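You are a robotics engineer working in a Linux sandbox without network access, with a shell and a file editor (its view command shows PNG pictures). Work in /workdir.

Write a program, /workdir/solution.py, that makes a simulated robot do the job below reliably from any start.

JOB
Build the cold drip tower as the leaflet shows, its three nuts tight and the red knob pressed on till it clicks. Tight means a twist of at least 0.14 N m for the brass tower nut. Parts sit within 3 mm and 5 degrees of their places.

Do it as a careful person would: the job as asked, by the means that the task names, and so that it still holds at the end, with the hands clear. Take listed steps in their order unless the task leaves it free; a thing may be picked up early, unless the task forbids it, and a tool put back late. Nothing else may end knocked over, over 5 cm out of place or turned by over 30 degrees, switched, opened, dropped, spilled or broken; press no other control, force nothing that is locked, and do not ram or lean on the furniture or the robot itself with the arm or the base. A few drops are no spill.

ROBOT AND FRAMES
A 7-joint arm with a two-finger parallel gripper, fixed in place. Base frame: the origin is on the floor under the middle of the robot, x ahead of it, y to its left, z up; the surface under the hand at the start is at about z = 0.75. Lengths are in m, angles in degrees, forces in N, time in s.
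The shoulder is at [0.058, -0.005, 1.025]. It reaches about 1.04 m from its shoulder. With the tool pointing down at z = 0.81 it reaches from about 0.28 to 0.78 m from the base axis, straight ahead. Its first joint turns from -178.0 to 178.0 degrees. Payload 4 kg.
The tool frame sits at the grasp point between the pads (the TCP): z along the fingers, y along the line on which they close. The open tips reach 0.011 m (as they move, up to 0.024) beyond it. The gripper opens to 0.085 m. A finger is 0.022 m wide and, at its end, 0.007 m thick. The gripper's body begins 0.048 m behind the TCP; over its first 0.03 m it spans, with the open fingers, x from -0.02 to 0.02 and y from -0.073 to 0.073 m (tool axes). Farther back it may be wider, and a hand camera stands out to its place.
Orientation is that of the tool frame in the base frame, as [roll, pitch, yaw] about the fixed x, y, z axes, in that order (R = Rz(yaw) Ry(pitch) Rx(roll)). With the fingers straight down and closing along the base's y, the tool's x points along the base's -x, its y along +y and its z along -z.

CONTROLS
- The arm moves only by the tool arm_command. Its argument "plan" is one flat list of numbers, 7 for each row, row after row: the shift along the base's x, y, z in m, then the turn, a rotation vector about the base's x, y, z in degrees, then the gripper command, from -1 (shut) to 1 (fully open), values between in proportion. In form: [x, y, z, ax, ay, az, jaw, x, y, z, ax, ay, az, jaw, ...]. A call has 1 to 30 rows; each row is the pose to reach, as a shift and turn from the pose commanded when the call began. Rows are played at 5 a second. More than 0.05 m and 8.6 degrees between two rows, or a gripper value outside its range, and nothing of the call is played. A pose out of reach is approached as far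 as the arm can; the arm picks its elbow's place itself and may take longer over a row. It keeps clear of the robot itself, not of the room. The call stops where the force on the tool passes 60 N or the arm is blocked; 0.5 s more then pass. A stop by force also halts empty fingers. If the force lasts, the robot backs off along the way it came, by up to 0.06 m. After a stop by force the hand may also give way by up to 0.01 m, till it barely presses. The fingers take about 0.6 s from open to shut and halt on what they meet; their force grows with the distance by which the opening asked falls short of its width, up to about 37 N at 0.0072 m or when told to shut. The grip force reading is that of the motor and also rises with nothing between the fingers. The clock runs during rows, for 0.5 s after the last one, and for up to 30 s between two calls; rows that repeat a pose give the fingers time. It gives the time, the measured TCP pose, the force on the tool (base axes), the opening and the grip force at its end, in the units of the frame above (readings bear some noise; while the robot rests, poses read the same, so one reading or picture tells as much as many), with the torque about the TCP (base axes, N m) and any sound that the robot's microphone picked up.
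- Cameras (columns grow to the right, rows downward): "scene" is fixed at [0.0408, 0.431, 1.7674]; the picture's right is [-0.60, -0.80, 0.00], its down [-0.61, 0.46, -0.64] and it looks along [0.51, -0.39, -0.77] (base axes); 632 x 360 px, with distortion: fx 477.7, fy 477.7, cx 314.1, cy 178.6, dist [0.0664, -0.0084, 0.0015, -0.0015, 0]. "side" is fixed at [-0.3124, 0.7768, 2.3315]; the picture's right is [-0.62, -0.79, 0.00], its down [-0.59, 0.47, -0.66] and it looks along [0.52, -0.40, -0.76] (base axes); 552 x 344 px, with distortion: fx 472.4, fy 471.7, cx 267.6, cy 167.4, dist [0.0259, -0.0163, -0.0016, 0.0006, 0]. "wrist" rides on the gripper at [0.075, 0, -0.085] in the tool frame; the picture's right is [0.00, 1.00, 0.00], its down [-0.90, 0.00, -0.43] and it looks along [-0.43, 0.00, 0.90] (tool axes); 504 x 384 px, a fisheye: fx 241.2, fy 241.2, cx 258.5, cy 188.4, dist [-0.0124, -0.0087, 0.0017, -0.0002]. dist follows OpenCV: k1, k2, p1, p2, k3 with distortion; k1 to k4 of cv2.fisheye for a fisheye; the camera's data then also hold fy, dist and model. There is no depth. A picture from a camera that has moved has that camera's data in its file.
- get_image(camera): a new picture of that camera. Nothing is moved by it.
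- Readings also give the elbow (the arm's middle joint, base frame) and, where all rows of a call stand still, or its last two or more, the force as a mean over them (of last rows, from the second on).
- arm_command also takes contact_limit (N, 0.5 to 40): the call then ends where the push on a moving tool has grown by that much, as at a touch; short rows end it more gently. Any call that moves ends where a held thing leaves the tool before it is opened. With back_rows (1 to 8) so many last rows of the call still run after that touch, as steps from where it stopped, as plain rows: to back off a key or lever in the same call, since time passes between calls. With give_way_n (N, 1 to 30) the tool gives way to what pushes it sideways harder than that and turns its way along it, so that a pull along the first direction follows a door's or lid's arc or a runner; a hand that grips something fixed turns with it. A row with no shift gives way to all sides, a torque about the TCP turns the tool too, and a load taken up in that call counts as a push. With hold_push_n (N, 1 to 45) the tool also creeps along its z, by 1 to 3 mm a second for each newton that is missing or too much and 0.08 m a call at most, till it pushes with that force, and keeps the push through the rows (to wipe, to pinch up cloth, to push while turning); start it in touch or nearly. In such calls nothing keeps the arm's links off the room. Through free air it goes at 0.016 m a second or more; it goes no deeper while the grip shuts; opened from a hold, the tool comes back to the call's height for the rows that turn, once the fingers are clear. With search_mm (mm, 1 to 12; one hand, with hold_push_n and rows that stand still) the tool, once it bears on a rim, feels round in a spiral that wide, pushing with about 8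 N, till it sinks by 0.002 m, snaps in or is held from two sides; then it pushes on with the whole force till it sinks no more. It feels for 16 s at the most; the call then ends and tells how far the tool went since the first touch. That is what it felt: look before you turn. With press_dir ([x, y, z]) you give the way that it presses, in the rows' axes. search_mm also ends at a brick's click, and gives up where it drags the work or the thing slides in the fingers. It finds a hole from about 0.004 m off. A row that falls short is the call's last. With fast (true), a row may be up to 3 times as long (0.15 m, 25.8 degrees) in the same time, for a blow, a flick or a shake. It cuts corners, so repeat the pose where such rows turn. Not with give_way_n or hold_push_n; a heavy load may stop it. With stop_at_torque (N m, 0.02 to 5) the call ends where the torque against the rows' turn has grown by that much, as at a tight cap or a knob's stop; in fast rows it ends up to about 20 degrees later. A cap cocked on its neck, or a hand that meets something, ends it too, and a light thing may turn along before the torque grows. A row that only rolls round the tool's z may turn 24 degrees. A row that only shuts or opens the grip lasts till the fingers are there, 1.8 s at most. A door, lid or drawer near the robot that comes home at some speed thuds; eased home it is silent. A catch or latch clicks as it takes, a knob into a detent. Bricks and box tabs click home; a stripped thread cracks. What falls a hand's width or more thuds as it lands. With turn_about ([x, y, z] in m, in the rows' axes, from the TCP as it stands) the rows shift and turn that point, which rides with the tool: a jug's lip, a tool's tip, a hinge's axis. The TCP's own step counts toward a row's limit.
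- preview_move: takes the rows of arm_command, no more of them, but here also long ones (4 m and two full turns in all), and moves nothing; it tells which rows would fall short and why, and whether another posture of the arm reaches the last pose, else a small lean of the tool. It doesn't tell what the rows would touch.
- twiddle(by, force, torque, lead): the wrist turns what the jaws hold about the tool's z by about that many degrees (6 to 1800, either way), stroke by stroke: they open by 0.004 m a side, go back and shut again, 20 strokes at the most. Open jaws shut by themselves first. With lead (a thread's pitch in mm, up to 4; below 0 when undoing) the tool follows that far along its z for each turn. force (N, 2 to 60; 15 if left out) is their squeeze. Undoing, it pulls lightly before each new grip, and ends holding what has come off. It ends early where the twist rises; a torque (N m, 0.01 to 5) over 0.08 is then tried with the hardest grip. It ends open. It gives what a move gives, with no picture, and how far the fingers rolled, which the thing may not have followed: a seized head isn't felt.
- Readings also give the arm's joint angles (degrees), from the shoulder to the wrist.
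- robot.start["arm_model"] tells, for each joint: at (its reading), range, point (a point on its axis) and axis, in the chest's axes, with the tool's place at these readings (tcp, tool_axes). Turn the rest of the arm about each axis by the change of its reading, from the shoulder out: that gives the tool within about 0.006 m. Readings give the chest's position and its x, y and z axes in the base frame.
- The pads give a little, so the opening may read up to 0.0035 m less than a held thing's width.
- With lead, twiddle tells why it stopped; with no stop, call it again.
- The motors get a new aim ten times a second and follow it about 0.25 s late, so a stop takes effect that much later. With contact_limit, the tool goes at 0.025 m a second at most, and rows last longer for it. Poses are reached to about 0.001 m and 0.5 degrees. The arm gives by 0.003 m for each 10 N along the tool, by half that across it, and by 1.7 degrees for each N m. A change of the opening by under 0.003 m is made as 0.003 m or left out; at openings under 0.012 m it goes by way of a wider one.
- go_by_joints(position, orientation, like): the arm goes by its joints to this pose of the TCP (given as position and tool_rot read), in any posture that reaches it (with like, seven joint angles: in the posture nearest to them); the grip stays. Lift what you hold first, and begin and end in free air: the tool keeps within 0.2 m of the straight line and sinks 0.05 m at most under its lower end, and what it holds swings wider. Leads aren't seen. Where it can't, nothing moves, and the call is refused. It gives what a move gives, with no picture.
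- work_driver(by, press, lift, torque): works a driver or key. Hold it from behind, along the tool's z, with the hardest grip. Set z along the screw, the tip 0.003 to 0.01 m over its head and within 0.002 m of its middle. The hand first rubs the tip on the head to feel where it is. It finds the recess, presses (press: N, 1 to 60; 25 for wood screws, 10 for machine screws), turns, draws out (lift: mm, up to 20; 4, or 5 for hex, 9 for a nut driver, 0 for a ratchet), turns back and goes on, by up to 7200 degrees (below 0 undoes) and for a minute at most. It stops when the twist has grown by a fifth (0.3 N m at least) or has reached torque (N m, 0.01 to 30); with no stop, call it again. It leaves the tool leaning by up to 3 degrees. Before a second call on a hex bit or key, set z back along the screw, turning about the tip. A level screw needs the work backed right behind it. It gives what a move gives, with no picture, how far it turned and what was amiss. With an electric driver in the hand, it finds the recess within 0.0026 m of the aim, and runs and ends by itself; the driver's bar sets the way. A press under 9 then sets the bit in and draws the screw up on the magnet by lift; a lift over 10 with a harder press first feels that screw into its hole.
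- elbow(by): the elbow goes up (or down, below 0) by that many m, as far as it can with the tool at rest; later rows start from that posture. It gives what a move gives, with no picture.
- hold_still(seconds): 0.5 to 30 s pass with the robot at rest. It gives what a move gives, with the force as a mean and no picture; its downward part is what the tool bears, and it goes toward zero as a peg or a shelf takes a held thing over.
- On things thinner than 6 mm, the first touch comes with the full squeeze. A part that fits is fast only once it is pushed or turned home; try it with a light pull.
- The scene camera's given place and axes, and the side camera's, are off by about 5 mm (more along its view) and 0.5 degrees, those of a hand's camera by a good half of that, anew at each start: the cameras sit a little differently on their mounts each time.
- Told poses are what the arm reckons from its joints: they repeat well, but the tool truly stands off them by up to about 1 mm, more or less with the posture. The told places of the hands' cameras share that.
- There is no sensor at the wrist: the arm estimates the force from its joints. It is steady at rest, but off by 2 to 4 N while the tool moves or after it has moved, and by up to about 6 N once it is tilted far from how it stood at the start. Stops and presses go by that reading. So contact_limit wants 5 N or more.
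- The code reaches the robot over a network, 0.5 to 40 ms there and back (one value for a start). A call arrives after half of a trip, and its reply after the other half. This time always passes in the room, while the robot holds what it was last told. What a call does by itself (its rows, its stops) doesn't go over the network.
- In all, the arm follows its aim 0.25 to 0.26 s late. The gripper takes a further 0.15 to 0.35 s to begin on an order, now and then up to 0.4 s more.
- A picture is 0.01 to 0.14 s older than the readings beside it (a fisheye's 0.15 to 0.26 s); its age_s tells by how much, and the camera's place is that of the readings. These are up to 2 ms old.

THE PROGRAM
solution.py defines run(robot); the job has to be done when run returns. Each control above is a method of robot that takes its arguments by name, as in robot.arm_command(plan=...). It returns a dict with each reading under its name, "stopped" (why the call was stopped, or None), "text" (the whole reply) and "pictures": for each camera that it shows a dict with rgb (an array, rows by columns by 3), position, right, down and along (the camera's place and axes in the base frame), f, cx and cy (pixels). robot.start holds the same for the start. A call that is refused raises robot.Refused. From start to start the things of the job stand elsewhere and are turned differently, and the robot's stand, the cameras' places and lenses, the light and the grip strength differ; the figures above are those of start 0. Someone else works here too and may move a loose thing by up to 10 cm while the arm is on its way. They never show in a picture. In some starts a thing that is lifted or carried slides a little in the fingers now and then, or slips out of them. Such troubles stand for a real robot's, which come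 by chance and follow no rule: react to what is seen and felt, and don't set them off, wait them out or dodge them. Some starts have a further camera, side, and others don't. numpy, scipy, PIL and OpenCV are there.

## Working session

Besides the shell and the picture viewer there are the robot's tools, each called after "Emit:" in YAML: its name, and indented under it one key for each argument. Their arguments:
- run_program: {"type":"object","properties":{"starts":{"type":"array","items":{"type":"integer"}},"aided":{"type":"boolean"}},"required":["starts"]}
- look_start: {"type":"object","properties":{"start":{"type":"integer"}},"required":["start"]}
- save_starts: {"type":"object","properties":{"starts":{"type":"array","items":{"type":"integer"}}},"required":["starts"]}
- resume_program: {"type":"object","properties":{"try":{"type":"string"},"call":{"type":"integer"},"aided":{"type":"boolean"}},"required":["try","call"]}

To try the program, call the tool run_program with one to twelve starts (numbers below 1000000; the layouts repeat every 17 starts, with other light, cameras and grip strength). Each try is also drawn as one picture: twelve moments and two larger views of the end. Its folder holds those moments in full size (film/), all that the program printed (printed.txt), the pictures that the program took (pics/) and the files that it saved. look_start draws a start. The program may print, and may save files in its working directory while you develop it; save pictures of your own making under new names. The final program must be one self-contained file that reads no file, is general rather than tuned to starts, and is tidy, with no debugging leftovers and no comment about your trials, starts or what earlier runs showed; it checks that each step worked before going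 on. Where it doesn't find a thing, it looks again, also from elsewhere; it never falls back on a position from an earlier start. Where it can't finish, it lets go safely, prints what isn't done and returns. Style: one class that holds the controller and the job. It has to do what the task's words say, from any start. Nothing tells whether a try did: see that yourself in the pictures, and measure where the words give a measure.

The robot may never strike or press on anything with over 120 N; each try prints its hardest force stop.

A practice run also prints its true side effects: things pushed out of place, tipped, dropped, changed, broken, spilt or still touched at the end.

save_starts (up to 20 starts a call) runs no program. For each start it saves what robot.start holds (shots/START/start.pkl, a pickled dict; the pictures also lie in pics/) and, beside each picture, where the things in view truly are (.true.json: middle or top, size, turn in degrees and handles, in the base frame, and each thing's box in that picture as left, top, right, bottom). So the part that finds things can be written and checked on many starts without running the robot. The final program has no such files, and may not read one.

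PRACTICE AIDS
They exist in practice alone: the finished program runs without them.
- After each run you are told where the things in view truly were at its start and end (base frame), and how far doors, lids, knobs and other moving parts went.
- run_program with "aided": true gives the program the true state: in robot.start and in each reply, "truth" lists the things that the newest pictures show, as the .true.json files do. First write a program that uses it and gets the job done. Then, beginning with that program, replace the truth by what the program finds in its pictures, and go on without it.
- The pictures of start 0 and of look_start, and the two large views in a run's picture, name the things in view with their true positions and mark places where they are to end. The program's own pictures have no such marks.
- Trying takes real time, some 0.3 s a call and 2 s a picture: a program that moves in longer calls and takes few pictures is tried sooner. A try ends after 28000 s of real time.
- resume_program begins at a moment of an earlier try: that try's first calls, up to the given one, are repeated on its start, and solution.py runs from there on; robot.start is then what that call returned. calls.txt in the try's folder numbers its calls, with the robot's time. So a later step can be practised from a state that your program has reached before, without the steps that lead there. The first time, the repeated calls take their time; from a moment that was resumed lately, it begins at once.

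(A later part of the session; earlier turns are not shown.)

```bash
cd /workdir && cat src/40_plan.py src/20_arm.py
```

```text
    # ------------------------------------------------------------------ choosing grips and places

    def next_step(self):
        return STEPS[len(self.tower()) - 1]

    def tower_top(self):
        return max(columns_of(thing)[:, 3].max() for thing in self.tower())

    def seat_of(self, task):
        """Where the task's part is to end as the tower stands now, and how high over that it clears the tower."""
        support = max((thing for thing in self.tower() if thing.kind is task.on), key=lambda thing: thing.p[2])
        p = support.p if task.rod is None else self.base.p + self.base.R @ self.rods[task.rod]
        return place(at_height(p, task.seat), self.base.R, self.tower_top() + 0.012 - task.seat, task.entry, support,
                     [support] * (task.kind is FILTER))

    @staticmethod
    def spot_for(part, p, R, slack=0.0):
        """A place for a part on the table or in the rack."""
        if part.stands_at > TABLE and p[2] > TABLE + 5 * MM and R[2, 2] > 0.99:
            return place(p, R, 0.055, p[2] + 0.028)
        return place(p, R, part.height - part.grip_height + 0.04, slack=slack)

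    def stations(self, part, spot, grips, spare, columns, watched=False):
        """For each grip, the best turn of the hand about a part at this spot, for a way straight down to it.

        For a part that is watched, nothing should stand between it and the camera."""
        turns = spot.R @ turn(np.outer(part.turns, UP))
        p = np.vstack([spot.p + UP * spot.slack + turns @ grip.p for grip in grips])
        R = np.vstack([turns @ grip.R for grip in grips])
        low, usable = self.inverse(p, R)
        high, agility = low, self.agility(low)
        for height in np.linspace(0, spot.rise, int(spot.rise / 0.06) + 2)[1:]:
            high, good = self.inverse(p + UP * height, R, high)
            usable, agility = usable & good, np.minimum(agility, self.agility(high))
        gap = np.where(usable & (agility > 0.7 * LEAST_AGILITY), 0.012, -1.0)
        for width in (min(part.width + spare, FULL_WIDTH), part.width):
            free = gap > -0.005
            if free.any():
                gap[free] = np.minimum(gap[free], self.clearance(low[free], hand_shape(width), columns, True))
        merit, free, liked = gap.copy(), gap > LEAST_GAP, 0
        if watched and free.any():
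            blind = self.clearance(low[free], SIGHT_LINE, columns) < 0
            merit[free] -= 0.8 * blind * (gap[free] - LEAST_GAP)
            liked = (0, 0, 45, -45)[self.surveys % 4]
        sideways = np.abs(wrap(bearing(R[:, :, 1]) + 90 - bearing(p - self.shoulder) - liked))
        merit -= 0.02 * MM * sideways + 0.2 * np.maximum(1.6 * LEAST_AGILITY - agility, 0)
        best = merit.reshape(len(grips), -1).argmax(1) + len(turns) * np.arange(len(grips))
        return [Record(p=p[i], R=R[i], q=high[i], rise=spot.rise, gap=gap[i], merit=merit[i], grip=grip)
                for i, grip in zip(best, grips)]

    def choose(self, things, grips, goal):
        """The thing and the hand's station over it that leave most room both there and at the goal, or None."""
        part, choices, columns = things[0].kind, [], self.columns(goal.around + things * (len(things) == 1))
        ends = self.stations(part, goal, grips, PLACE_SPARE, columns) if grips else []
        ends = [end for end in ends if end.gap > LEAST_GAP]
        for thing in things if ends else ():
            starts = self.stations(part, self.spot_for(part, thing.p, thing.R), [end.grip for end in ends], PICK_SPARE,
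                                   self.columns([thing]), watched=True)
            choices += [(min(start.merit, end.merit) + 0.2 * (start.merit + end.merit) - end.grip.cost, thing, start)
                        for start, end in zip(starts, ends) if start.gap > LEAST_GAP]
        return max(choices, key=lambda choice: choice[0])[1:] if choices else None

    def choose_move(self, thing, spot):
        """As choose, for a move to a spot; a part that lies is taken from the side, a pillar by either end."""
        if not lies(thing):
            return self.choose([thing], grips_for(thing.kind, (0, 15, 30, 45, 60)), spot)
        choice = self.choose([thing], grips_from_side(thing, spot), spot)
        if choice or thing.kind is not PILLAR:
            return choice
        thing.p, thing.R = thing.p + thing.R[:, 2] * PILLAR.height, thing.R * [1, -1, -1]
        return self.choose([thing], grips_from_side(thing, spot), spot)

    def space(self, columns):
        """For each cell of the map, how far the table is bare around it."""
        bare = self.bare & self.top
        self.paint(bare, columns, 0, 0)
        return cv2.distanceTransform(bare, cv2.DIST_L2, 5) * CELL

    def spots_for(self, thing, keep_clear):
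        """Places for a part where the table is bare and the hand has room all round, the best first.

        The needle stands only in its holder. A part that lies may have to be laid handier before it is stood up."""
        part, columns = thing.kind, self.columns([thing])
        columns[:, 2] += 0.25 * (columns[:, 3] - TABLE)
        merit = np.minimum(self.space([*columns, *keep_clear]) - part.radius, 0.06 + 0.04 * lies(thing))
        merit -= 0.4 * np.maximum(np.abs(span(MAP - self.shoulder) - 0.5) - 0.08, 0) + 0.01 * span(MAP - thing.p)
        spot = at_height(MAP[np.unravel_index(merit.argmax(), merit.shape)], TABLE)
        ahead = bearing(spot - self.shoulder)
        R = turn(UP * (bearing(thing.R[:, 0]) + ahead - bearing(thing.p - self.shoulder)))
        poses = [thing_at(part, at_height(self.holder(), part.stands_at) if part is NEEDLE else spot, R)]
        if lies(thing):
            poses += [resting(part, spot, TABLE, tilt, ahead + side)
                      for tilt in sorted({part.halfway, max(part.tilts)}) for side in (180, 130, -130, 90, -90)]
        return [self.spot_for(part, pose.p, pose.R, 4 * MM * lies(thing)) for pose in poses]

    def way_left(self, space):
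        """For each cell of the map, how far the base would have to go from there to stand near enough."""
        free = np.uint8(space > BASE.radius + 0.02)
        reached, left = free * (span(MAP - self.shoulder) < BASE_DISTANCE), np.zeros(free.shape, np.float32)
        for _ in range(40):
            left += 5 * CELL * (1 - reached)
            reached = cv2.dilate(reached, cv2.getStructuringElement(cv2.MORPH_ELLIPSE, (11, 11))) & free
        return left

    def hauls(self):
        """Straight drags by one of its rods that bring the base nearer, the best first."""
        space, found = self.space(columns_of(self.rack)), []
        left, lengths = self.way_left(space), np.arange(0.02, 0.25, 0.005)
        for rod, veer in itertools.product(bearing(self.base.R[:, 0]) + THIRDS, range(-60, 61, 10)):
            path = self.base.p + np.outer(lengths, level(rod + veer))
            width = BASE.radius + 0.008 + 0.3 * lengths * abs(np.sin(np.radians(veer)))
            blocked = np.maximum.accumulate(lookup(space, cell_of(path)[None])[0] < width)
            cost = lengths + 5 * lookup(left, cell_of(path)[None])[0] + 2 * blocked
            lane = np.c_[path[:, :2], width, 0 * width][:cost.argmin() + 1]
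            in_way = [thing for thing in self.things if thing.kind in ON_THE_TABLE and any(
                np.any(span(lane - column) < lane[:, 2] + column[2]) for column in columns_of(thing))]
            if cost.min() < 2:
                found.append(Record(rod=self.base.p + ROD_CIRCLE * level(rod), shift=path[cost.argmin()] - self.base.p,
                                    in_way=in_way, lane=lane + [0, 0, 0.04, 0],
                                    cost=cost.min() + 0.05 * len(in_way) + 0.5 * MM * abs(veer)))
        return sorted(found, key=lambda haul: haul.cost)

    def station_for_haul(self, haul):
        """Where to grip the rod so that the hand is free all the way, while the base swings in behind it."""
        others, own = self.columns([self.base, *haul.in_way]), columns_of(self.base)
        own = own[span(own - [*haul.rod[:2], 0, 0]) > MM]
        columns = [others - [*haul.shift[:2] * share, 0, 0] for share in np.linspace(0, 1, 6)]
        for angle in np.linspace(0, wrap(bearing(haul.shift) - bearing(haul.rod - self.base.p)), 4):
            columns.append(np.c_[(own[:, :2] - haul.rod[:2]) @ turn(UP * angle)[:2, :2].T + haul.rod[:2], own[:, 2:]])
        grips, R = grips_for(ROD, (60, 68, 55)), turn(UP * bearing(haul.shift))
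        starts = self.stations(ROD, place(haul.rod, R, 0.23), grips, ROD_SPARE, np.vstack(columns))
        ends = self.stations(ROD, place(haul.rod + haul.shift, R, 0.23), grips, ROD_SPARE, [])
        for start, end in zip(starts, ends):
            start.gap, start.merit = min(start.gap, end.gap), min(start.merit, end.merit)
        return max(starts, key=lambda station: station.merit - station.grip.cost)

class TowerBuilder:
    """The controller of arm and camera, and the job."""

    def __init__(self, robot):
        self.robot = robot
        self.now = robot.start
        self.jaw = 1.0
        self.things, self.decoys, self.overviews, self.before = [], [], [], []
        self.base = self.rack = self.rods = self.held = self.upset = self.grip = self.traced = self.line = None
        self.surveys, self.drags, self.sounds = 0, 0, ""
        self.mishaps, self.faults = (RuntimeError, ValueError, robot.Refused), []
        self.bare = self.top = self.first = None
        self.room = np.float32(ARM_ROOM - span(MAP))
        self.mount = np.zeros(6)
        model, chest = self.now["arm_model"], np.array(self.now["chest axes"]).T
        self.zero = np.radians(model["at"])
        self.limits = np.radians(model["range"])
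        self.pivots = np.array(model["point"]) @ chest.T + self.now["chest position"]
        self.axes = unit(np.array(model["axis"]) @ chest.T)
        self.tool_at_zero = chest @ model["tcp"] + self.now["chest position"], chest @ np.array(model["tool_axes"]).T
        self.shoulder = at_height(self.pivots[0], self.pivots[1][2])

    # ------------------------------------------------------------------ readings and plain moves

    @property
    def p(self):
        return np.array(self.now["position"])

    @property
    def R(self):
        return Rotation.from_euler("xyz", self.now["tool_rot"], degrees=True).as_matrix()

    @property
    def q(self):
        return np.radians(self.now["joint angles"])

    @property
    def width(self):
        return float(np.clip(self.now["opening"], 0, FULL_WIDTH))

    @property
    def force(self):
        return np.array(self.now["ft_force"])

    def take(self, reply):
        """Notes the readings of a reply; what is held moves with the tool."""
        self.now = reply
        self.sounds += str(reply.get("heard", ""))
        if self.held:
            self.held.R = self.R @ self.grip.R.T
            self.held.p = self.p - self.held.R @ self.grip.p

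    def play(self, rows, **options):
        """Runs rows of shift and turn with the present grip; tells whether they all ran."""
        plan = [float(v) for row in rows for v in (*row, self.jaw)]
        self.take(self.robot.arm_command(plan=plan, **options))
        why = self.now["stopped"] or ""
        if "passed its limit" in why or "left the tool" in why:
            raise RuntimeError(why)
        return not why and "out of reach" not in self.now["text"]

    def shift(self, by, twist=(0, 0, 0), step=0.03, **options):
        """Moves the tool in a straight line; tells whether it got there."""
        whole = np.concatenate([by, twist])
        count = int(max(1, np.ceil(np.linalg.norm(by) / step), np.ceil(np.linalg.norm(twist) / 6)))
        for done in range(0, count, 30):
            if not self.play([whole * (i + 1) / count for i in range(min(30, count - done))], **options):
                return False
        return True

    def move(self, p, R=None, **options):
        return self.shift(p - self.p, np.zeros(3) if R is None else turn_between(self.R, R), **options)

    def set_jaws(self, width):
        self.jaw = float(np.clip(2 * width / FULL_WIDTH - 1, -1, 1))
        self.play([np.zeros(6)] * 2)

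    def rest(self):
        self.take(self.robot.hold_still(seconds=0.5))

    # ------------------------------------------------------------------ kinematics and clearance

    def forward(self, q):
        """TCP, tool axes, joint points and joint axes for a stack of postures."""
        R, t = np.tile(np.eye(3), (len(q), 1, 1)), np.zeros((len(q), 3))
        points, axes = [], []
        for pivot, axis, angle in zip(self.pivots, self.axes, (q - self.zero).T):
            points.append(R @ pivot + t)
            axes.append(R @ axis)
            cross = np.cross(np.eye(3), axis)
            sin, cos = np.sin(angle)[:, None, None], np.cos(angle)[:, None, None]
            R = R @ (np.eye(3) + sin * cross + (1 - cos) * (cross @ cross))
            t = points[-1] - R @ pivot
        return R @ self.tool_at_zero[0] + t, R @ self.tool_at_zero[1], np.stack(points, 1), np.stack(axes, 1)

    def elbow_up(self, p, R):
        """Rough postures for a stack of poses, with the arm in one upright plane."""
        upper, fore = np.linalg.norm(self.pivots[[3, 5]] - self.pivots[[1, 3]], axis=1)
        wrist = p - HAND_LENGTH * R[:, :, 2] - self.shoulder
        far = np.clip(np.linalg.norm(wrist, axis=1), 0.2, upper + fore - 0.002)
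        q = np.zeros((len(p), 7))
        q[:, 0] = np.arctan2(wrist[:, 1], wrist[:, 0])
        q[:, 1] = np.arctan2(span(wrist), wrist[:, 2])
        q[:, 1] -= np.arccos((upper ** 2 + far ** 2 - fore ** 2) / (2 * upper * far))
        q[:, 3] = np.arccos((far ** 2 - upper ** 2 - fore ** 2) / (2 * upper * fore))
        rest = Rotation.from_euler("ZY", np.c_[q[:, 0], q[:, 1] + q[:, 3]]).inv().as_matrix() @ (R * [-1, -1, 1])
        q[:, 4] = -np.arctan(rest[:, 1, 2] / (rest[:, 0, 2] + 1e-9))
        q[:, 5] = np.arctan2(rest[:, 0, 2] * np.cos(q[:, 4]) - rest[:, 1, 2] * np.sin(q[:, 4]), rest[:, 2, 2])
        rest = Rotation.from_euler("ZY", np.c_[-q[:, 4], q[:, 5]]).inv().as_matrix() @ rest
        q[:, 6] = -np.arctan2(rest[:, 1, 0], rest[:, 0, 0])
        flipped = wrap(q * [1, 1, 1, 1, 1, -1, 1] + [0, 0, 0, 0, np.pi, 0, np.pi], 2 * np.pi)
        nearer = np.linalg.norm(flipped - self.q, axis=1) < np.linalg.norm(q - self.q, axis=1)
        fits = np.all(np.abs(flipped[:, [4, 6]]) < np.radians([135, 155]), 1)
        return np.where((fits & (nearer | (np.abs(q[:, 6]) > np.radians(165))))[:, None], flipped, q)

    @staticmethod
    def jacobian(tcp, points, axes):
        return np.concatenate([np.cross(axes, tcp[:, None] - points), 0.3 * axes], 2)

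    def agility(self, q):
        """How far a stack of postures is from those in which the tool cannot go every way."""
        tcp, _, points, axes = self.forward(q)
        return np.linalg.svd(self.jacobian(tcp, points, axes), compute_uv=False)[:, -1]

    def inverse(self, p, R, q=None):
        """Postures for a stack of poses, followed up from q if given, and which of them are usable."""
        q = self.elbow_up(p, R) if q is None else q
        for _ in range(8):
            tcp, axes_now, points, axes = self.forward(q)
            error = np.hstack([p - tcp, 0.3 * np.radians(turn_between(axes_now, R))])
            J = self.jacobian(tcp, points, axes)
            step = (J @ np.linalg.solve(np.swapaxes(J, 1, 2) @ J + 1e-4 * np.eye(6), error[..., None]))[..., 0]
            q = q + step * np.minimum(1, 0.3 / (np.abs(step).max(1, keepdims=True) + 1e-9))
        spare = np.degrees(np.minimum(q - self.limits[:, 0], self.limits[:, 1] - q))
        usable = (np.linalg.norm(error, axis=1) < 0.5 * MM) & np.all(spare > [5, 5, 5, 4, 6, 3, 6], 1)
        return q, usable & (q[:, 3] > np.radians(14)) & (span(points[:, 5] - self.shoulder) > 0.2)

    def columns(self, skip=()):
        """Everything that stands about, as upright cylinders (x, y, radius, top)."""
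        standing = [thing for thing in self.things if not any(thing is other for other in (*skip, self.held))]
        return np.vstack([np.zeros((0, 4))] + [columns_of(thing) for thing in standing])

    def clearance(self, q, spheres, columns, landing=False):
        """Least distance from spheres in the tool frame, and from the forearm, to the surroundings.

        For the end of a way straight down (landing), what stays wholly under the hand does not count."""
        tcp, R, joints, _ = self.forward(q)
        forearm = joints[:, [3]] + np.linspace(0, 1, 8)[:, None] * (joints[:, [5]] - joints[:, [3]])
        centres = np.float32(np.concatenate([tcp[:, None] + spheres[:, :3] @ np.swapaxes(R, 1, 2), forearm], 1))
        radii = np.float32(np.concatenate([spheres[:, 3], np.full(8, 0.055)]))
        lowest = (centres[..., 2] - radii).min(1)
        gap = np.where(landing & (lowest > TABLE + LEAST_GAP), 1, lowest - TABLE)
        gap = np.minimum(gap, (lookup(self.room, cell_of(centres)) - radii).min(1))
        for x, y, radius, top in np.float32(columns):
            near = (lowest < top + (0.5 * MM if landing else 0.05)) & (span(tcp - (x, y, 0)) < 0.45)
            out = np.hypot(centres[near, :, 0] - x, centres[near, :, 1] - y) - radius
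            over = centres[near, :, 2] - top
            apart = np.where((out > 0) & (over > 0), np.hypot(out, over), np.maximum(out, over))
            gap[near] = np.minimum(gap[near], (apart - radii).min(1))
        return gap

    def load_shape(self):
        """The hand as it is, with what it holds."""
        spheres = hand_shape(self.width)
        if self.held:
            load = spheres_of(self.held.kind)
            load[:, :3] = (load[:, :3] - self.grip.p) @ self.grip.R
            spheres = np.vstack([spheres, load])
        return spheres

    def climb(self, q, height, sidestep=np.zeros(3)):
        """Postures that lead from q straight up to this height, drawn in only as far as the reach asks."""
        p, R = (v[0] for v in self.forward(q[None])[:2])
        route = [q]
        for z in np.linspace(p[2], height, int(np.ceil((height - p[2]) / 0.04)) + 1)[1:] if height > p[2] else ():
            wrist = at_height(p, z) + sidestep * min((z - p[2]) / 0.1, 1) - HAND_LENGTH * R[:, 2] - self.shoulder
            distance = np.clip(span(wrist), 0.23, np.sqrt(max(0.725 ** 2 - wrist[2] ** 2, 0.08)))
            goal = self.shoulder + at_height(wrist * distance / span(wrist), wrist[2]) + HAND_LENGTH * R[:, 2]
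            route.append(self.within_limits(self.inverse(goal[None], R[None], route[-1][None])[0][0]))
        return route

    def within_limits(self, q):
        return np.clip(q, self.limits[:, 0] + 0.03, self.limits[:, 1] - 0.03)

    @staticmethod
    def filled_in(route, pitch):
        legs = [np.linspace(a, b, int(np.abs(b - a).max() / pitch) + 2)[1:] for a, b in zip(route, route[1:])]
        return np.vstack([route[0], *legs])

    def route_margin(self, route, spheres, columns):
        """By how much a route of postures keeps more distance than is wanted, at its worst place."""
        path = self.filled_in(route, 0.04)
        gap, tcp = self.clearance(path, spheres, columns), self.forward(path)[0]
        from_ends = [min(0.6 * gap[end], gap[end] - MM) + 0.04 * np.abs(path - path[end]).max(1) for end in (0, -1)]
        wanted = np.minimum(0.025, np.minimum(*from_ends))
        agility = self.agility(path)
        stiff = agility.min() - min(LEAST_AGILITY, *agility[[0, -1]]) * 0.7
        return min((gap - wanted).min(), span(tcp - self.shoulder).min() - 0.2, 0.3 * stiff)

    def routes(self, goal):
        """Routes to a posture, the plainest first: over the top, then also with sidesteps or the arm drawn in."""
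        chance = np.random.default_rng(0)
        for attempt, (first, second) in itertools.product(range(16), ROUTE_HEIGHTS):
            sidesteps = chance.normal(0, 0.07, (2, 3)) * [1, 1, 0] * (attempt % 4 > 1)
            up, down = self.climb(self.q, first, sidesteps[0]), self.climb(goal, second, sidesteps[1])
            drawn_in = (up[-1] + down[-1]) / 2 + chance.normal([0, -0.2, 0, 0.4, 0, 0, 0], [0.4, 0.3, 0, 0.3, 0, 0, 0])
            yield up + [self.within_limits(drawn_in)] * (attempt % 2) + down[::-1]

    def travel(self, goal):
        """Goes to a posture, over or round whatever stands in the way."""
        spheres, columns, best = self.load_shape(), self.columns(), (-1, None)
        for route in self.routes(goal):
            best = max(best, (self.route_margin(route, spheres, columns), route), key=lambda entry: entry[0])
            if best[0] >= 0:
                break
        if best[0] < -0.012:
            raise RuntimeError("there is no free way for the arm")
        self.follow(best[1], spheres, columns)

    def follow(self, route, spheres, columns):
        """Takes the tool along a route; where the arm has room, its elbow is brought back to the route too."""
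        path = self.filled_in(route, 0.01)
        tcp, R = self.forward(path)[:2]
        pace = np.maximum(np.linalg.norm(np.diff(tcp, axis=0), axis=1) / 0.035,
                          np.linalg.norm(turn_between(R[:-1], R[1:]), axis=1) / 6)
        rows = np.append(np.flatnonzero(np.diff(np.cumsum(pace) // 1)), len(path) - 1)
        for part in np.array_split(rows, len(rows) // 18 + 1):
            self.play(np.hstack([tcp[part] - self.p, turn_between(self.R, R[part])]))
            if self.now["stopped"]:
                raise RuntimeError("the arm was stopped on its way: %s" % self.now["stopped"])
            wanted = path[part[-1]]
            elbows = self.forward(np.array([self.q, wanted]))[2][:, 3]
            off, askew = np.linalg.norm([self.p - tcp[part[-1]], turn_between(self.R, R[part[-1]])], axis=1)
            astray = off > 0.01 or askew > 4
            if astray or np.linalg.norm(elbows[0] - elbows[1]) > 0.09:
                has_room = self.clearance(np.linspace(self.q, wanted, 12), spheres, columns).min() > 0.02
                if not (has_room and self.go_by_joints(wanted)) and astray:
                    raise RuntimeError("the arm could not follow its way")

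    def go_by_joints(self, q):
        tcp, R = (v[0] for v in self.forward(q[None])[:2])
        try:
            self.take(self.robot.go_by_joints(
                position=tcp.tolist(), orientation=Rotation.from_matrix(R).as_euler("xyz", degrees=True).tolist(),
                like=np.degrees(q).tolist()))
        except self.robot.Refused:
            return False
        return True
```

```bash
cd /workdir && cat src/30_eye.py src/35_survey.py
```

```text
    # ------------------------------------------------------------------ seeing

    def look(self):
        """A wrist picture with its camera; its mask is 0 on the hand, 1 on its load and 2 elsewhere."""
        self.rest()
        picture = self.robot.get_image(camera="wrist")["pictures"]["wrist"]
        view = remounted(Record(
            image=cv2.GaussianBlur(np.asarray(picture["rgb"], np.float32), (0, 0), 0.6), R=axes_of(picture),
            eye=np.array(picture["position"]), f=np.array([picture["f"], picture["fy"]]),
            centre=np.array([picture["cx"], picture["cy"]]), dist=list(picture["dist"])), self.mount)
        view.mask = np.zeros(view.image.shape[:2], np.uint8)
        cv2.circle(view.mask, view.centre.astype(int).tolist(), int(1.02 * view.f[0]), 2, -1)
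        for value, spheres in ((1, self.load_shape()), (0, hand_shape(self.width))):
            rays = spheres[:, :3] @ self.R.T + self.p - view.eye
            ahead = rays @ view.R[:, 2] > 0.02
            sizes = spheres[:, 3] / np.linalg.norm(rays, axis=1) * view.f[0] + 3
            for pixel, size in zip(project(view, view.eye + rays)[ahead], sizes[ahead]):
                cv2.circle(view.mask, pixel.round().astype(int).tolist(), int(size), value, -1)
        view.mask[:3] = 0
        view.field = edge_field(view.image, view.mask > 0)
        return view

    def overview(self):
        """The picture of the fixed camera, in logarithms."""
        picture = self.robot.get_image(camera="scene")["pictures"]["scene"]
        return np.log(cv2.GaussianBlur(np.asarray(picture["rgb"], np.float32), (0, 0), 0.8) + 12)

    def in_sight(self, view, points, pixels, group):
        """Which points of a group are hidden neither by the hand nor by anything opaque."""
        if group[0] is self.held:
            return lookup(view.mask, pixels[None], cv2.INTER_NEAREST)[0] > 0
        columns = self.columns([thing for thing in self.things if thing.kind.glass or tilt_of(thing) > 3])
        rays, offsets = (view.eye - points)[:, None], columns[:, :2] - points[:, None, :2]
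        below_top = np.minimum((columns[:, 3] - 2.5 * MM - points[:, 2:]) / np.maximum(rays[..., 2], MM), 1)
        nearest = np.minimum(np.maximum((offsets * rays[..., :2]).sum(2) / (span(rays) ** 2 + 1e-9), 0), below_top)
        hidden = (below_top > 0) & (span(offsets - nearest[..., None] * rays[..., :2]) < columns[:, 2] - 1.5 * MM)
        return (lookup(view.mask, pixels[None], cv2.INTER_NEAREST)[0] == 2) & ~hidden.any(1)

    def outline_of(self, group):
        return turned(self.traced, self.held.R) if group[0] is self.held else joint_outline(group)

    def agreement(self, group, views, motions=np.zeros((1, 6))):
        """How well the group's outline, after each motion, runs along edges in the views: 1 at best."""
        outline, total, count = self.outline_of(group), np.zeros(len(motions)), np.zeros(len(motions))
        for view in views:
            points, pixels, _, facing = trace(view, outline, group[0].p[None], np.eye(3)[None])
            seen = facing[0] & self.in_sight(view, points[0], pixels[0], group) | (np.abs(motions[:, 3:]).max() > 30)
            for batch in np.array_split(np.arange(len(motions)), len(motions) // 100 + 1) if seen.any() else ():
                poses = group[0].p + motions[batch, :3], turn(motions[batch, 3:])
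                _, pixels, normals, facing = trace(view, outline[seen], *poses)
                facing &= lookup(view.mask, pixels, cv2.INTER_NEAREST) > (group[0] is not self.held)
                (cos, sin), (u, v) = np.moveaxis(lookup(view.field, pixels), 2, 0), np.moveaxis(normals, 2, 0)
                total[batch] += (facing * (cos * (u * u - v * v) + sin * 2 * u * v)).sum(1)
                count[batch] += facing.sum(1)
        return total / (count + 6)

    def search(self, group, views, *ranges):
        """Moves the group to the best place on a grid; each range is a largest motion and a number of steps."""
        shares = np.array(list(itertools.product(*[np.arange(-steps, steps + 1) / steps for _, steps in ranges])))
        motions = shares @ np.array([motion for motion, _ in ranges])
        merit = self.agreement(group, views, motions) - 0.02 * np.linalg.norm(shares, axis=1)
        displace(group, motions[merit.argmax()])

    def fit(self, groups, views, freedom, reaches=(2.5, 1.5, 1.25), calibrate=False):
        """Moves each group till its outline lies on the edges in the views; can also move the camera's mount.

        The rows of freedom are the motions that a group may have, each as large as is likely."""
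        n, trials = len(freedom), np.vstack([np.zeros(6), freedom / 100])
        moved = np.zeros(n * len(groups) + 6)
        for reach in reaches:
            slopes, gaps, weights = [np.zeros((0, len(moved)))], [[]], [[]]
            for (i, group), view in itertools.product(enumerate(groups), views):
                poses = group[0].p + trials[:, :3], turn(trials[:, 3:])
                points, pixels, normals, facing = trace(view, self.outline_of(group), *poses)
                seen = facing[0] & self.in_sight(view, points[0], pixels[0], group)
                if not seen.any():
                    continue
                points, pixels, normals = points[0, seen], pixels[:, seen], normals[0, seen]
                slope = np.zeros((len(points), len(moved)))
                slope[:, n * i:n * i + n] = 100 * ((pixels[1:] - pixels[0]) * normals).sum(2).T
                for k, change in enumerate(MOUNT_DOUBT / 100 if calibrate else ()):
                    slope[:, k - 6] = 100 * ((project(remounted(view, change), points) - pixels[0]) * normals).sum(1)
                gap, weight = nearest_edges(view, pixels[0], normals, reach)
                slopes.append(slope), gaps.append(gap), weights.append(weight)
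            J, gap, weight, step = np.vstack(slopes), np.hstack(gaps), np.hstack(weights), 0 * moved
            for _ in range(6):
                trusted = J.T * weight / (1 + ((gap - J @ step) / (0.3 * reach)) ** 2)
                step = np.linalg.solve(trusted @ J + np.eye(len(moved)), trusted @ gap - moved)
            moved += step
            for i, group in enumerate(groups):
                displace(group, step[n * i:n * i + n] @ freedom)
            if calibrate:
                self.mount = self.mount + step[-6:] @ MOUNT_DOUBT
                views[:] = [remounted(view, step[-6:] @ MOUNT_DOUBT) for view in views]

    def from_above(self, views, z):
        """Each view redrawn on the map at this height: the map's window, the picture, and where it is valid."""
        for view in views:
            column, row = ((view.eye - MAP[0, 0])[:2] / CELL).astype(int)
            half = int(1.35 * (view.eye[2] - z) / CELL)
            window = np.s_[max(row - half, 0):row + half, max(column - half, 0):column + half]
            pixels = project(view, MAP[window] + UP * z)
            mask = cv2.erode(lookup(view.mask, pixels, cv2.INTER_NEAREST), np.ones((3, 3)))
            slant = span(MAP[window] - view.eye) / (view.eye[2] - z)
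            yield window, lookup(view.image, pixels), np.float32((mask == 2) * np.clip(1.4 - slant, 0, 1))

    def edges_at(self, views, z):
        """The edges that the views would show on the map if all lay at this height."""
        sums = np.zeros((*MAP.shape[:2], 3), np.float32)
        for window, image, weight in self.from_above(views, z):
            sums[window] += np.dstack([edge_field(image, weight > 0) * weight[..., None], weight])
        return sums[..., :2] / (sums[..., 2:] + 0.3)

    def ring_map(self, kind, views, levels, foot):
        """For each cell of the map, how well the kind's circles would run along edges if it stood there this high."""
        maps = []
        for radius, height in kind.rings:
            step = round((foot + height) / (3 * MM))
            if step not in levels:
                levels[step] = self.edges_at(views, step * 3 * MM)
            maps.append(match_ring(levels[step], radius))
        return np.mean(maps, 0)

    def peaks(self, likely, count, apart):
        """The cells at which a map is highest, each some way off the others."""
        for _ in range(count):
            cell = np.unravel_index(likely.argmax(), likely.shape)
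            self.paint(likely, [(*MAP[cell][:2], 0, 0)], apart, -1)
            yield cell

    def tint(self, thing, views):
        """Brightness, redness and yellowness of a thing's face, as logarithms against the table round it."""
        face = thing.p + thing.kind.face[:, :3] @ thing.R.T
        rings = [at_height(thing.p, TABLE) + (thing.kind.radius + margin) * level(np.arange(0, 360, 10))
                 for margin in (0.012, 0.06)]
        tints = []
        for view in views:
            shades = []
            for points, enough in zip((face, *rings), (0.5, 0.5, 0.15)):
                pixels = project(view, points)
                seen = self.in_sight(view, points, pixels, [thing])
                if seen.mean() > enough and (shades or points is face):
                    shades.append(np.median(np.log(lookup(view.image, pixels[None])[0, seen] + 12) @ OPPONENTS, 0))
            if len(shades) > 1 and span(thing.p - view.eye) < view.eye[2] - TABLE:
                tints.append(shades[0] - shades[1])
        without_glare = sorted(tints, key=lambda tint: tint[0])[:len(tints) // 2 + 1]
        return np.median(without_glare, 0) if tints else np.zeros(3)

    def map_table(self, views):
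        """Finds the bare table by its colour, and from it the top's extent and the room that the arm has."""
        layers = [(window, np.log(cv2.blur(image, (3, 3)) + 12) @ np.float32([[-1, 1], [2, -1], [-1, 0]]), weight)
                  for window, image, weight in self.from_above(views, TABLE)]
        near_base = span(MAP - self.base.p) < 0.25
        usual = np.median(np.vstack([hues[near_base[window] & (weight > 0.3)] for window, hues, weight in layers]), 0)
        votes = np.zeros(MAP.shape[:2])
        for window, hues, weight in layers:
            green, red = np.moveaxis(hues - usual, 2, 0)
            votes[window] += weight * np.where((green > -0.1) & (red < 0.22), 1, -0.6)
        self.bare = cv2.medianBlur(np.uint8(votes > 0), 5)
        self.paint(self.bare, self.columns(), 0.012)
        outlines, _ = cv2.findContours(cv2.morphologyEx(self.bare, cv2.MORPH_OPEN, np.ones((7, 7))), cv2.RETR_EXTERNAL,
                                       cv2.CHAIN_APPROX_SIMPLE)
        top = cv2.drawContours(0 * self.bare, [max(outlines, key=cv2.contourArea)], 0, 1, -1)
        self.top = cv2.morphologyEx(top, cv2.MORPH_CLOSE, cv2.getStructuringElement(cv2.MORPH_ELLIPSE, (61, 61)))
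        ways, distances = level(np.arange(0, 360, 0.25)), np.arange(0.2, 1.3, CELL)
        on_top = lookup(self.top, cell_of(self.shoulder + ways[:, None] * distances[:, None]), cv2.INTER_NEAREST) > 0
        beyond = np.maximum.accumulate(on_top, 1) & ~on_top & (distances > ARM_ROOM)
        ends = np.where(beyond.any(1), distances[beyond.argmax(1)], ARM_ROOM)
        room = cv2.fillPoly(0 * top, [cell_of(self.shoulder + ways * ends[:, None]).round().astype(np.int32)], 1)
        self.room = cv2.distanceTransform(room, cv2.DIST_L2, 5) * CELL

    @staticmethod
    def paint(cells, columns, margin, value=1):
        """Marks on a map the ground that these columns take up."""
        for x, y, radius, _ in columns:
            centre = cell_of(np.array([x, y])).round().astype(int).tolist()
            cv2.circle(cells, centre, int((radius + margin) / CELL), value, -1)

    def merit(self, thing, views):
        """How much a thing looks like its kind, by its edges and its tint; a stray need only show enough of its hue."""
        kind, merit = thing.kind, self.agreement([thing], views)[0] - self.distrust(thing)
        if kind.tint is None:
            return merit
        tint, hue = self.tint(thing, views), np.array(kind.tint[1:])
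        if thing.stray:
            return merit - 0.4 * np.clip((0.6 * hue - tint[1:]) @ hue / max(hue @ hue, 0.09), 0, 1)
        return merit - 1.5 * np.maximum(np.abs(tint - kind.tint) - kind.tint_spread, 0).sum()

    @staticmethod
    def nearest(views, spot, count=8):
        return sorted(views, key=lambda view: span(view.eye - spot))[:count]

    def fitted(self, part, spot, views):
        """A part of this kind, fitted to the nearest views of a spot on the table."""
        thing = thing_at(part, at_height(spot, part.stands_at))
        near = self.nearest(views, spot)
        if part.three_armed:
            self.search([thing], near, ([0, 0, 0, 0, 0, 60], 60))
        self.fit([[thing]], near, ON_TABLE)
        thing.merit = self.merit(thing, near)
        return thing

    def distrust(self, thing):
        """What counts against a find: that the hand has come there in vain, or that it is far off the part's way."""
        in_vain = sum(decoy.kind is thing.kind and span(decoy.p - thing.p) < 0.015 for decoy in self.decoys)
        origins = [first.p for first in self.first.things if first.kind is thing.kind] if self.first else []
        distance = span(np.array([self.base.p, *origins]) - thing.p).min() if origins else 0
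        return 0.15 * in_vain + 0.6 * max(distance - 0.35, 0)

    def find(self, parts, views, levels, where):
        """Adds as many parts of these kinds as are missing and show, from the places where their rings stand out."""
        found = []
        for part in filter(self.missing, parts):
            likely = self.ring_map(part, views, levels, part.stands_at) * where
            self.paint(likely, self.columns(), 0.7 * part.solids[0, 2], -1)
            cells = self.peaks(likely, sum(other.count for other in parts) + 7, max(part.radius, 0.02))
            found += [self.fitted(part, MAP[cell], views) for cell in cells]
        for thing in sorted(found, key=lambda thing: -thing.merit):
            columns = self.columns()
            apart = np.all(span(columns[:, :2] - thing.p[:2]) > columns[:, 2] + 0.5 * thing.kind.solids[0, 2])
            if apart and thing.merit > thing.kind.least_merit and self.missing(thing.kind):
                self.things.append(thing)

    def align(self, group, views, reach=5 * MM):
        """Fits a group that stands within this reach of where it was; tells how well it fits."""
        steps = 5 if reach <= 5 * MM else int(reach / 1.5 / MM)
        ranges = [([reach, 0, 0, 0, 0, 0], steps), ([0, reach, 0, 0, 0, 0], steps)]
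        if group[0].kind.three_armed:
            ranges.append(([0, 0, 0, 0, 0, 0.6 * reach / MM], steps // 2))
        self.search(group, views, *ranges)
        self.fit([group], views, ON_TABLE)
        return self.agreement(group, views)[0]

    def note_grip(self):
        self.grip = Record(p=(self.p - self.held.p) @ self.held.R, R=self.held.R.T @ self.R, cost=0)

    def trace_load(self, view):
        """Notes the edges of the part that has just been gripped, exactly where they show."""
        part = self.held
        outline = joint_outline([part])
        points, pixels, normals, facing = (v[0] for v in trace(view, outline, part.p[None], np.eye(3)[None]))
        gap, weight = nearest_edges(view, pixels, normals, 1.5)
        side = 0.1 * MM * unit(np.cross(outline[:, 3:6], points - view.eye))
        points = points + side * (gap / ((project(view, points + side) - pixels) * normals).sum(1))[:, None]
        clear = facing & (weight > 0.3) & self.in_sight(view, points, pixels, [part])
        self.traced = np.hstack([(points - part.p) @ part.R, outline[:, 3:6] @ part.R, 0 * outline[:, 6:]])[clear]

    def find_in_hand(self, view):
        """Measures how the held part sits in the fingers, where it may have slid or turned."""
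        part, (x, y, z) = self.held, self.R.T
        pads = self.p + z * (tip_reach(self.width) - part.kind.grip_depth / 2)

        def swing(axis, degrees):
            return np.r_[np.cross(axis * np.radians(degrees), part.p - pads), axis * degrees]

        across, down = np.r_[np.cross(y, part.R[:, 2]) * MM, 0, 0, 0], np.r_[-part.R[:, 2] * MM, 0, 0, 0]
        yaws = range(-8, 9) if part.kind.three_armed else [0]
        slips = np.array(list(itertools.product(np.arange(-1, 13, 0.5), yaws)))
        motions = np.vstack([slips @ [down, swing(UP, 1)], np.outer(np.arange(-2.5, 2.6, 0.25), across)])
        merit = self.agreement([part], [view], motions)
        if merit.max() > merit[:len(slips)][np.abs(slips).max(1) <= 1].max() + 0.065:
            displace([part], motions[merit.argmax()])
        freedom = [0.3 * across, 0.5 * down, np.r_[0.2 * MM * y, 0, 0, 0], swing(y, 0.5)]
        freedom += [swing(UP, 1), swing(x, 0.3)] * part.kind.three_armed
        self.fit([[part]], [view], np.array(freedom))
        self.note_grip()

    # ------------------------------------------------------------------ finding the parts

    def loose(self, part):
        return [thing for thing in self.things if thing.kind is part and not thing.placed]

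    def tower(self):
        return [thing for thing in self.things if thing.placed]

    def forget(self, lost):
        self.things = [thing for thing in self.things if thing is not lost]

    def tour(self, poses):
        """Views from those of these poses (place, heading, lean) that the arm can take, higher up if need be."""
        views = []
        for p, heading, lean in poses:
            q, usable = self.inverse(p + np.outer([0, 0.05, 0.1, 0.15], UP), aim(np.full(4, heading), lean))
            usable &= self.clearance(q, self.load_shape(), self.columns()) > 0.03
            if usable.any():
                self.travel(q[usable.argmax()])
                views.append(self.look())
                self.overviews.append(self.overview())
        return views

    def arc(self, distance, headings, lean):
        """Views of the table from places at this distance from the robot."""
        places = at_height(self.shoulder, 1.08) + distance * level(headings)
        return self.tour([(p, heading, lean) for p, heading in zip(places, headings)])

    def missing(self, part):
        return part.count - sum(thing.kind is part for thing in self.things)

    def find_tower(self, views):
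        """Finds the base, near its last place or anywhere else; whatever has been built on it goes with it."""
        others, tower, self.things = self.things, self.tower(), []
        self.find([BASE], views, {}, 1)
        found, self.things = self.things, others
        if not tower:
            if not found:
                raise RuntimeError("the base is not to be seen")
            self.things = tower = found
            self.base, self.base.placed = found[0], True
        best = -1, None, None
        for guess in [Record(**vars(self.base)), *found]:
            self.put_tower(guess.p, guess.R)
            near = self.nearest(views, guess.p, 3)
            best = max(best, (self.align(tower, near, 10 * MM), self.base.p, self.base.R), key=lambda entry: entry[0])
        self.put_tower(*best[1:])
        if best[0] < LEAST_MERIT / 2:
            raise RuntimeError("the tower is not to be seen")

    def put_tower(self, p, R):
        displace(self.tower(), np.r_[p - self.base.p, 0, 0, wrap(bearing(R[:, 0]) - bearing(self.base.R[:, 0]), 120)])

    def views_of_tower(self):
        heading = bearing(self.base.p - self.shoulder)
        over = at_height(self.base.p - 0.12 * level(heading), self.tower_top() + 0.07)
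        return self.tour([(over + side * level(heading + 90), heading, 10) for side in (-0.1, 0, 0.1)])

    def views_round(self, spot, height):
        """Close, slanting views of a spot from three sides; one that is far off is seen from the near side only."""
        ahead, over = bearing(spot - self.shoulder), at_height(spot, TABLE + height + 0.07)
        views = self.tour([(over + 0.03 * level(ahead + side), ahead + side, 0) for side in (-110, 0, 110)])
        aslant = [(over - 0.15 * level(ahead + side), ahead + side, 35) for side in (-45, 45, 0)]
        return views + self.tour(aslant[:(0, 2, 2, 3)[3 - len(views)]])

    def find_rack(self, views):
        """Finds the rack by its six pillars, and by the needle at one of its ends."""
        spots = np.array([thing.p for thing in self.loose(PILLAR)])
        if len(spots) < PILLAR.count or span(spots - spots.mean(0)).max() > 0.065:
            raise RuntimeError("the rack is not to be seen")
        middle = spots.mean(0)
        ends = middle + np.outer([NEEDLE_SPOT, -NEEDLE_SPOT], np.linalg.svd(spots - middle)[2][0])
        needle = max((self.fitted(NEEDLE, end, views) for end in ends), key=lambda thing: thing.merit)
        self.rack = thing_at(RACK, at_height(middle, TABLE), turn(UP * bearing(needle.p - middle)))

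    def follow_rack(self, views):
        """Finds the rack again near its last place, since a part that falls on it may shift it."""
        near, headings = self.nearest(views, self.rack.p, 4), bearing(self.rack.R[:, 0]) + np.arange(-30, 31, 1.5)
        found = self.sweep(RACK, self.rack.p, near, TABLE, 0, headings)
        if self.agreement([found], near)[0] > CLOSE_MERIT:
            self.rack.p, self.rack.R = found.p, found.R

    def holder(self):
        return self.rack.p + NEEDLE_SPOT * self.rack.R[:, 0]

    def survey(self):
        """Looks over the whole table, from other places each time, and finds all that is not in the tower yet."""
        offset, lean = (0, 12, -10, 6, -14)[self.surveys % 5], (25, 15, 30)[self.surveys % 3]
        self.surveys, self.overviews = self.surveys + 1, []
        self.set_jaws(FULL_WIDTH)
        views, levels, fresh = self.arc(0.37, np.arange(-105, 76, 30) + offset, lean), {}, not self.first
        self.find_tower(views)
        self.fit([self.tower()], views, ON_TABLE, (6, 4, 3, 2, 1.5), calibrate=fresh)
        self.map_table(views)
        views += self.arc(0.51, bearing(self.base.p - self.shoulder) + np.arange(60, -61, -20) + offset, lean)
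        self.things = [thing for thing in self.things if thing.placed or thing.stray]
        self.fit([self.tower()], views, ON_TABLE, (6, 4, 3, 2, 1.5), calibrate=fresh)
        self.map_table(views)
        if self.rack:
            self.follow_rack(views)
        self.find([PILLAR], views, levels, span(MAP - self.rack.p) < 0.08 if self.rack else self.top)
        if not self.rack:
            self.find_rack(views)
            views += self.views_round(self.rack.p, 0.09)
        if self.missing(NEEDLE):
            needle = self.fitted(NEEDLE, self.holder(), views)
            if needle.merit > NEEDLE.least_merit:
                self.things.append(needle)
        self.things.append(self.rack)
        for parts in LOOKALIKES:
            self.find(parts, views, levels, self.top)
        apart = [[thing] for thing in self.things if not thing.placed and thing is not self.rack]
        self.fit([self.tower(), *apart], views, ON_TABLE, (3, 2, 1.5, 1.25), calibrate=fresh)
        self.map_table(views)
        overview = np.median(self.overviews, 0)
        if fresh:
            self.first = Record(views=views, overview=overview, bare=self.bare & self.top, things=[])
        else:
            self.find_fallen(overview)
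        self.first.things += [Record(**vars(thing)) for thing in self.things if not thing.stray]
        self.paint(self.first.bare, self.columns(), 0.012)
```

```bash
cd /workdir; cat dev/t72.py dev/t74.py; ls runs | tail -20
```

```text
[ctx8] run 030 (FULL, aided): 5/6 built; filter slip (rests at tilt 105) not found; nuts slip most often (rest tilts 51/90/180). Plan: scene-camera change map for candidates + sweep over rests at close range. old/src_030 = state before.
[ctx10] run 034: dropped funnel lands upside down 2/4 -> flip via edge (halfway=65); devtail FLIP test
exec(open('/workdir/dev/v.py').read())
for run in sys.argv[1:]:
    lg=P(run); last={}; print('==',run)
    for n,l in lg.items():
        T={t['name']:t for t in l['truth']}
        if 'tower base' not in T: continue
        b=np.array(T['tower base']['centre'][:2]); cur={'base':tuple((b*1e3).round().astype(int).tolist())}
        for k in ('banded carafe','carafe funnel'):
            if k in T and span(np.array(T[k]['centre'][:2])-b)<.01: cur[k[-6:]]=tuple((np.array(T[k]['centre'])*1e3).round().astype(int).tolist())+(T[k]['tilt'],)
        cur={**last,**cur}
        if cur!=last: print(n,l['tag'],[x[0] for x in l['things'] if x[4]],*['%s%s'%kv for kv in cur.items()])
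        last=cur
import re,sys,glob,numpy as np
for run in sys.argv[1:]:
    print('==',run); on=False; out=[]
    for l in open('/workdir/runs/%s/dev.txt'%run):
        if ' PICK ' in l:
            if out: print('  ',' '.join(out))
            k=re.search(r'PICK ([a-z ]+) \[',l)[1]; on=k in('pillar','shelf'); out=[k[:3]] if on else []; hop=False
        if not on: continue
        te=re.search(r'TRUE-EST \[([^]]*)\]',l); te=np.array(te[1].split(),float)[:2] if te else np.zeros(2)
        if 'sight agree' in l: eb=te
        if 'in hand agree' in l: out.append('err%.1f'%np.hypot(*(te-eb)))
        if 'HOP from' in l: hop=True; nh=0
        elif 'HOP ' in l: hop=False; out.append('HOP%d%s'%(nh,'+' if 'True' in l else '-'))
        elif 'TOUCH' in l:
            if hop: nh+=1
            else: out.append('T%d'%float(re.search(r'(?:foot|tcp) \[([^]]*)\]',l)[1].split()[2]))
        if 'sink ' in l: out.append(re.sub(r'\s+',' ',l[l.index('off'):]).replace('[ ','[').strip())
        if 'confirm base' in l: out.append('base'+re.sub(r'\s+',' ',re.search(r'moved (\[[^]]*\] \S+)',l)[1]))
    if out: print('  ',' '.join(out))
036_start3
036_start5
036_start8
037_start69
037_start70
037_start71
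038_start100
038_start101
038_start102
038_start103
038_start104
038_start105
039_start102
039_start104
039_start54
039_start64
040_start10
040_start102
040_start54
040_start64
```

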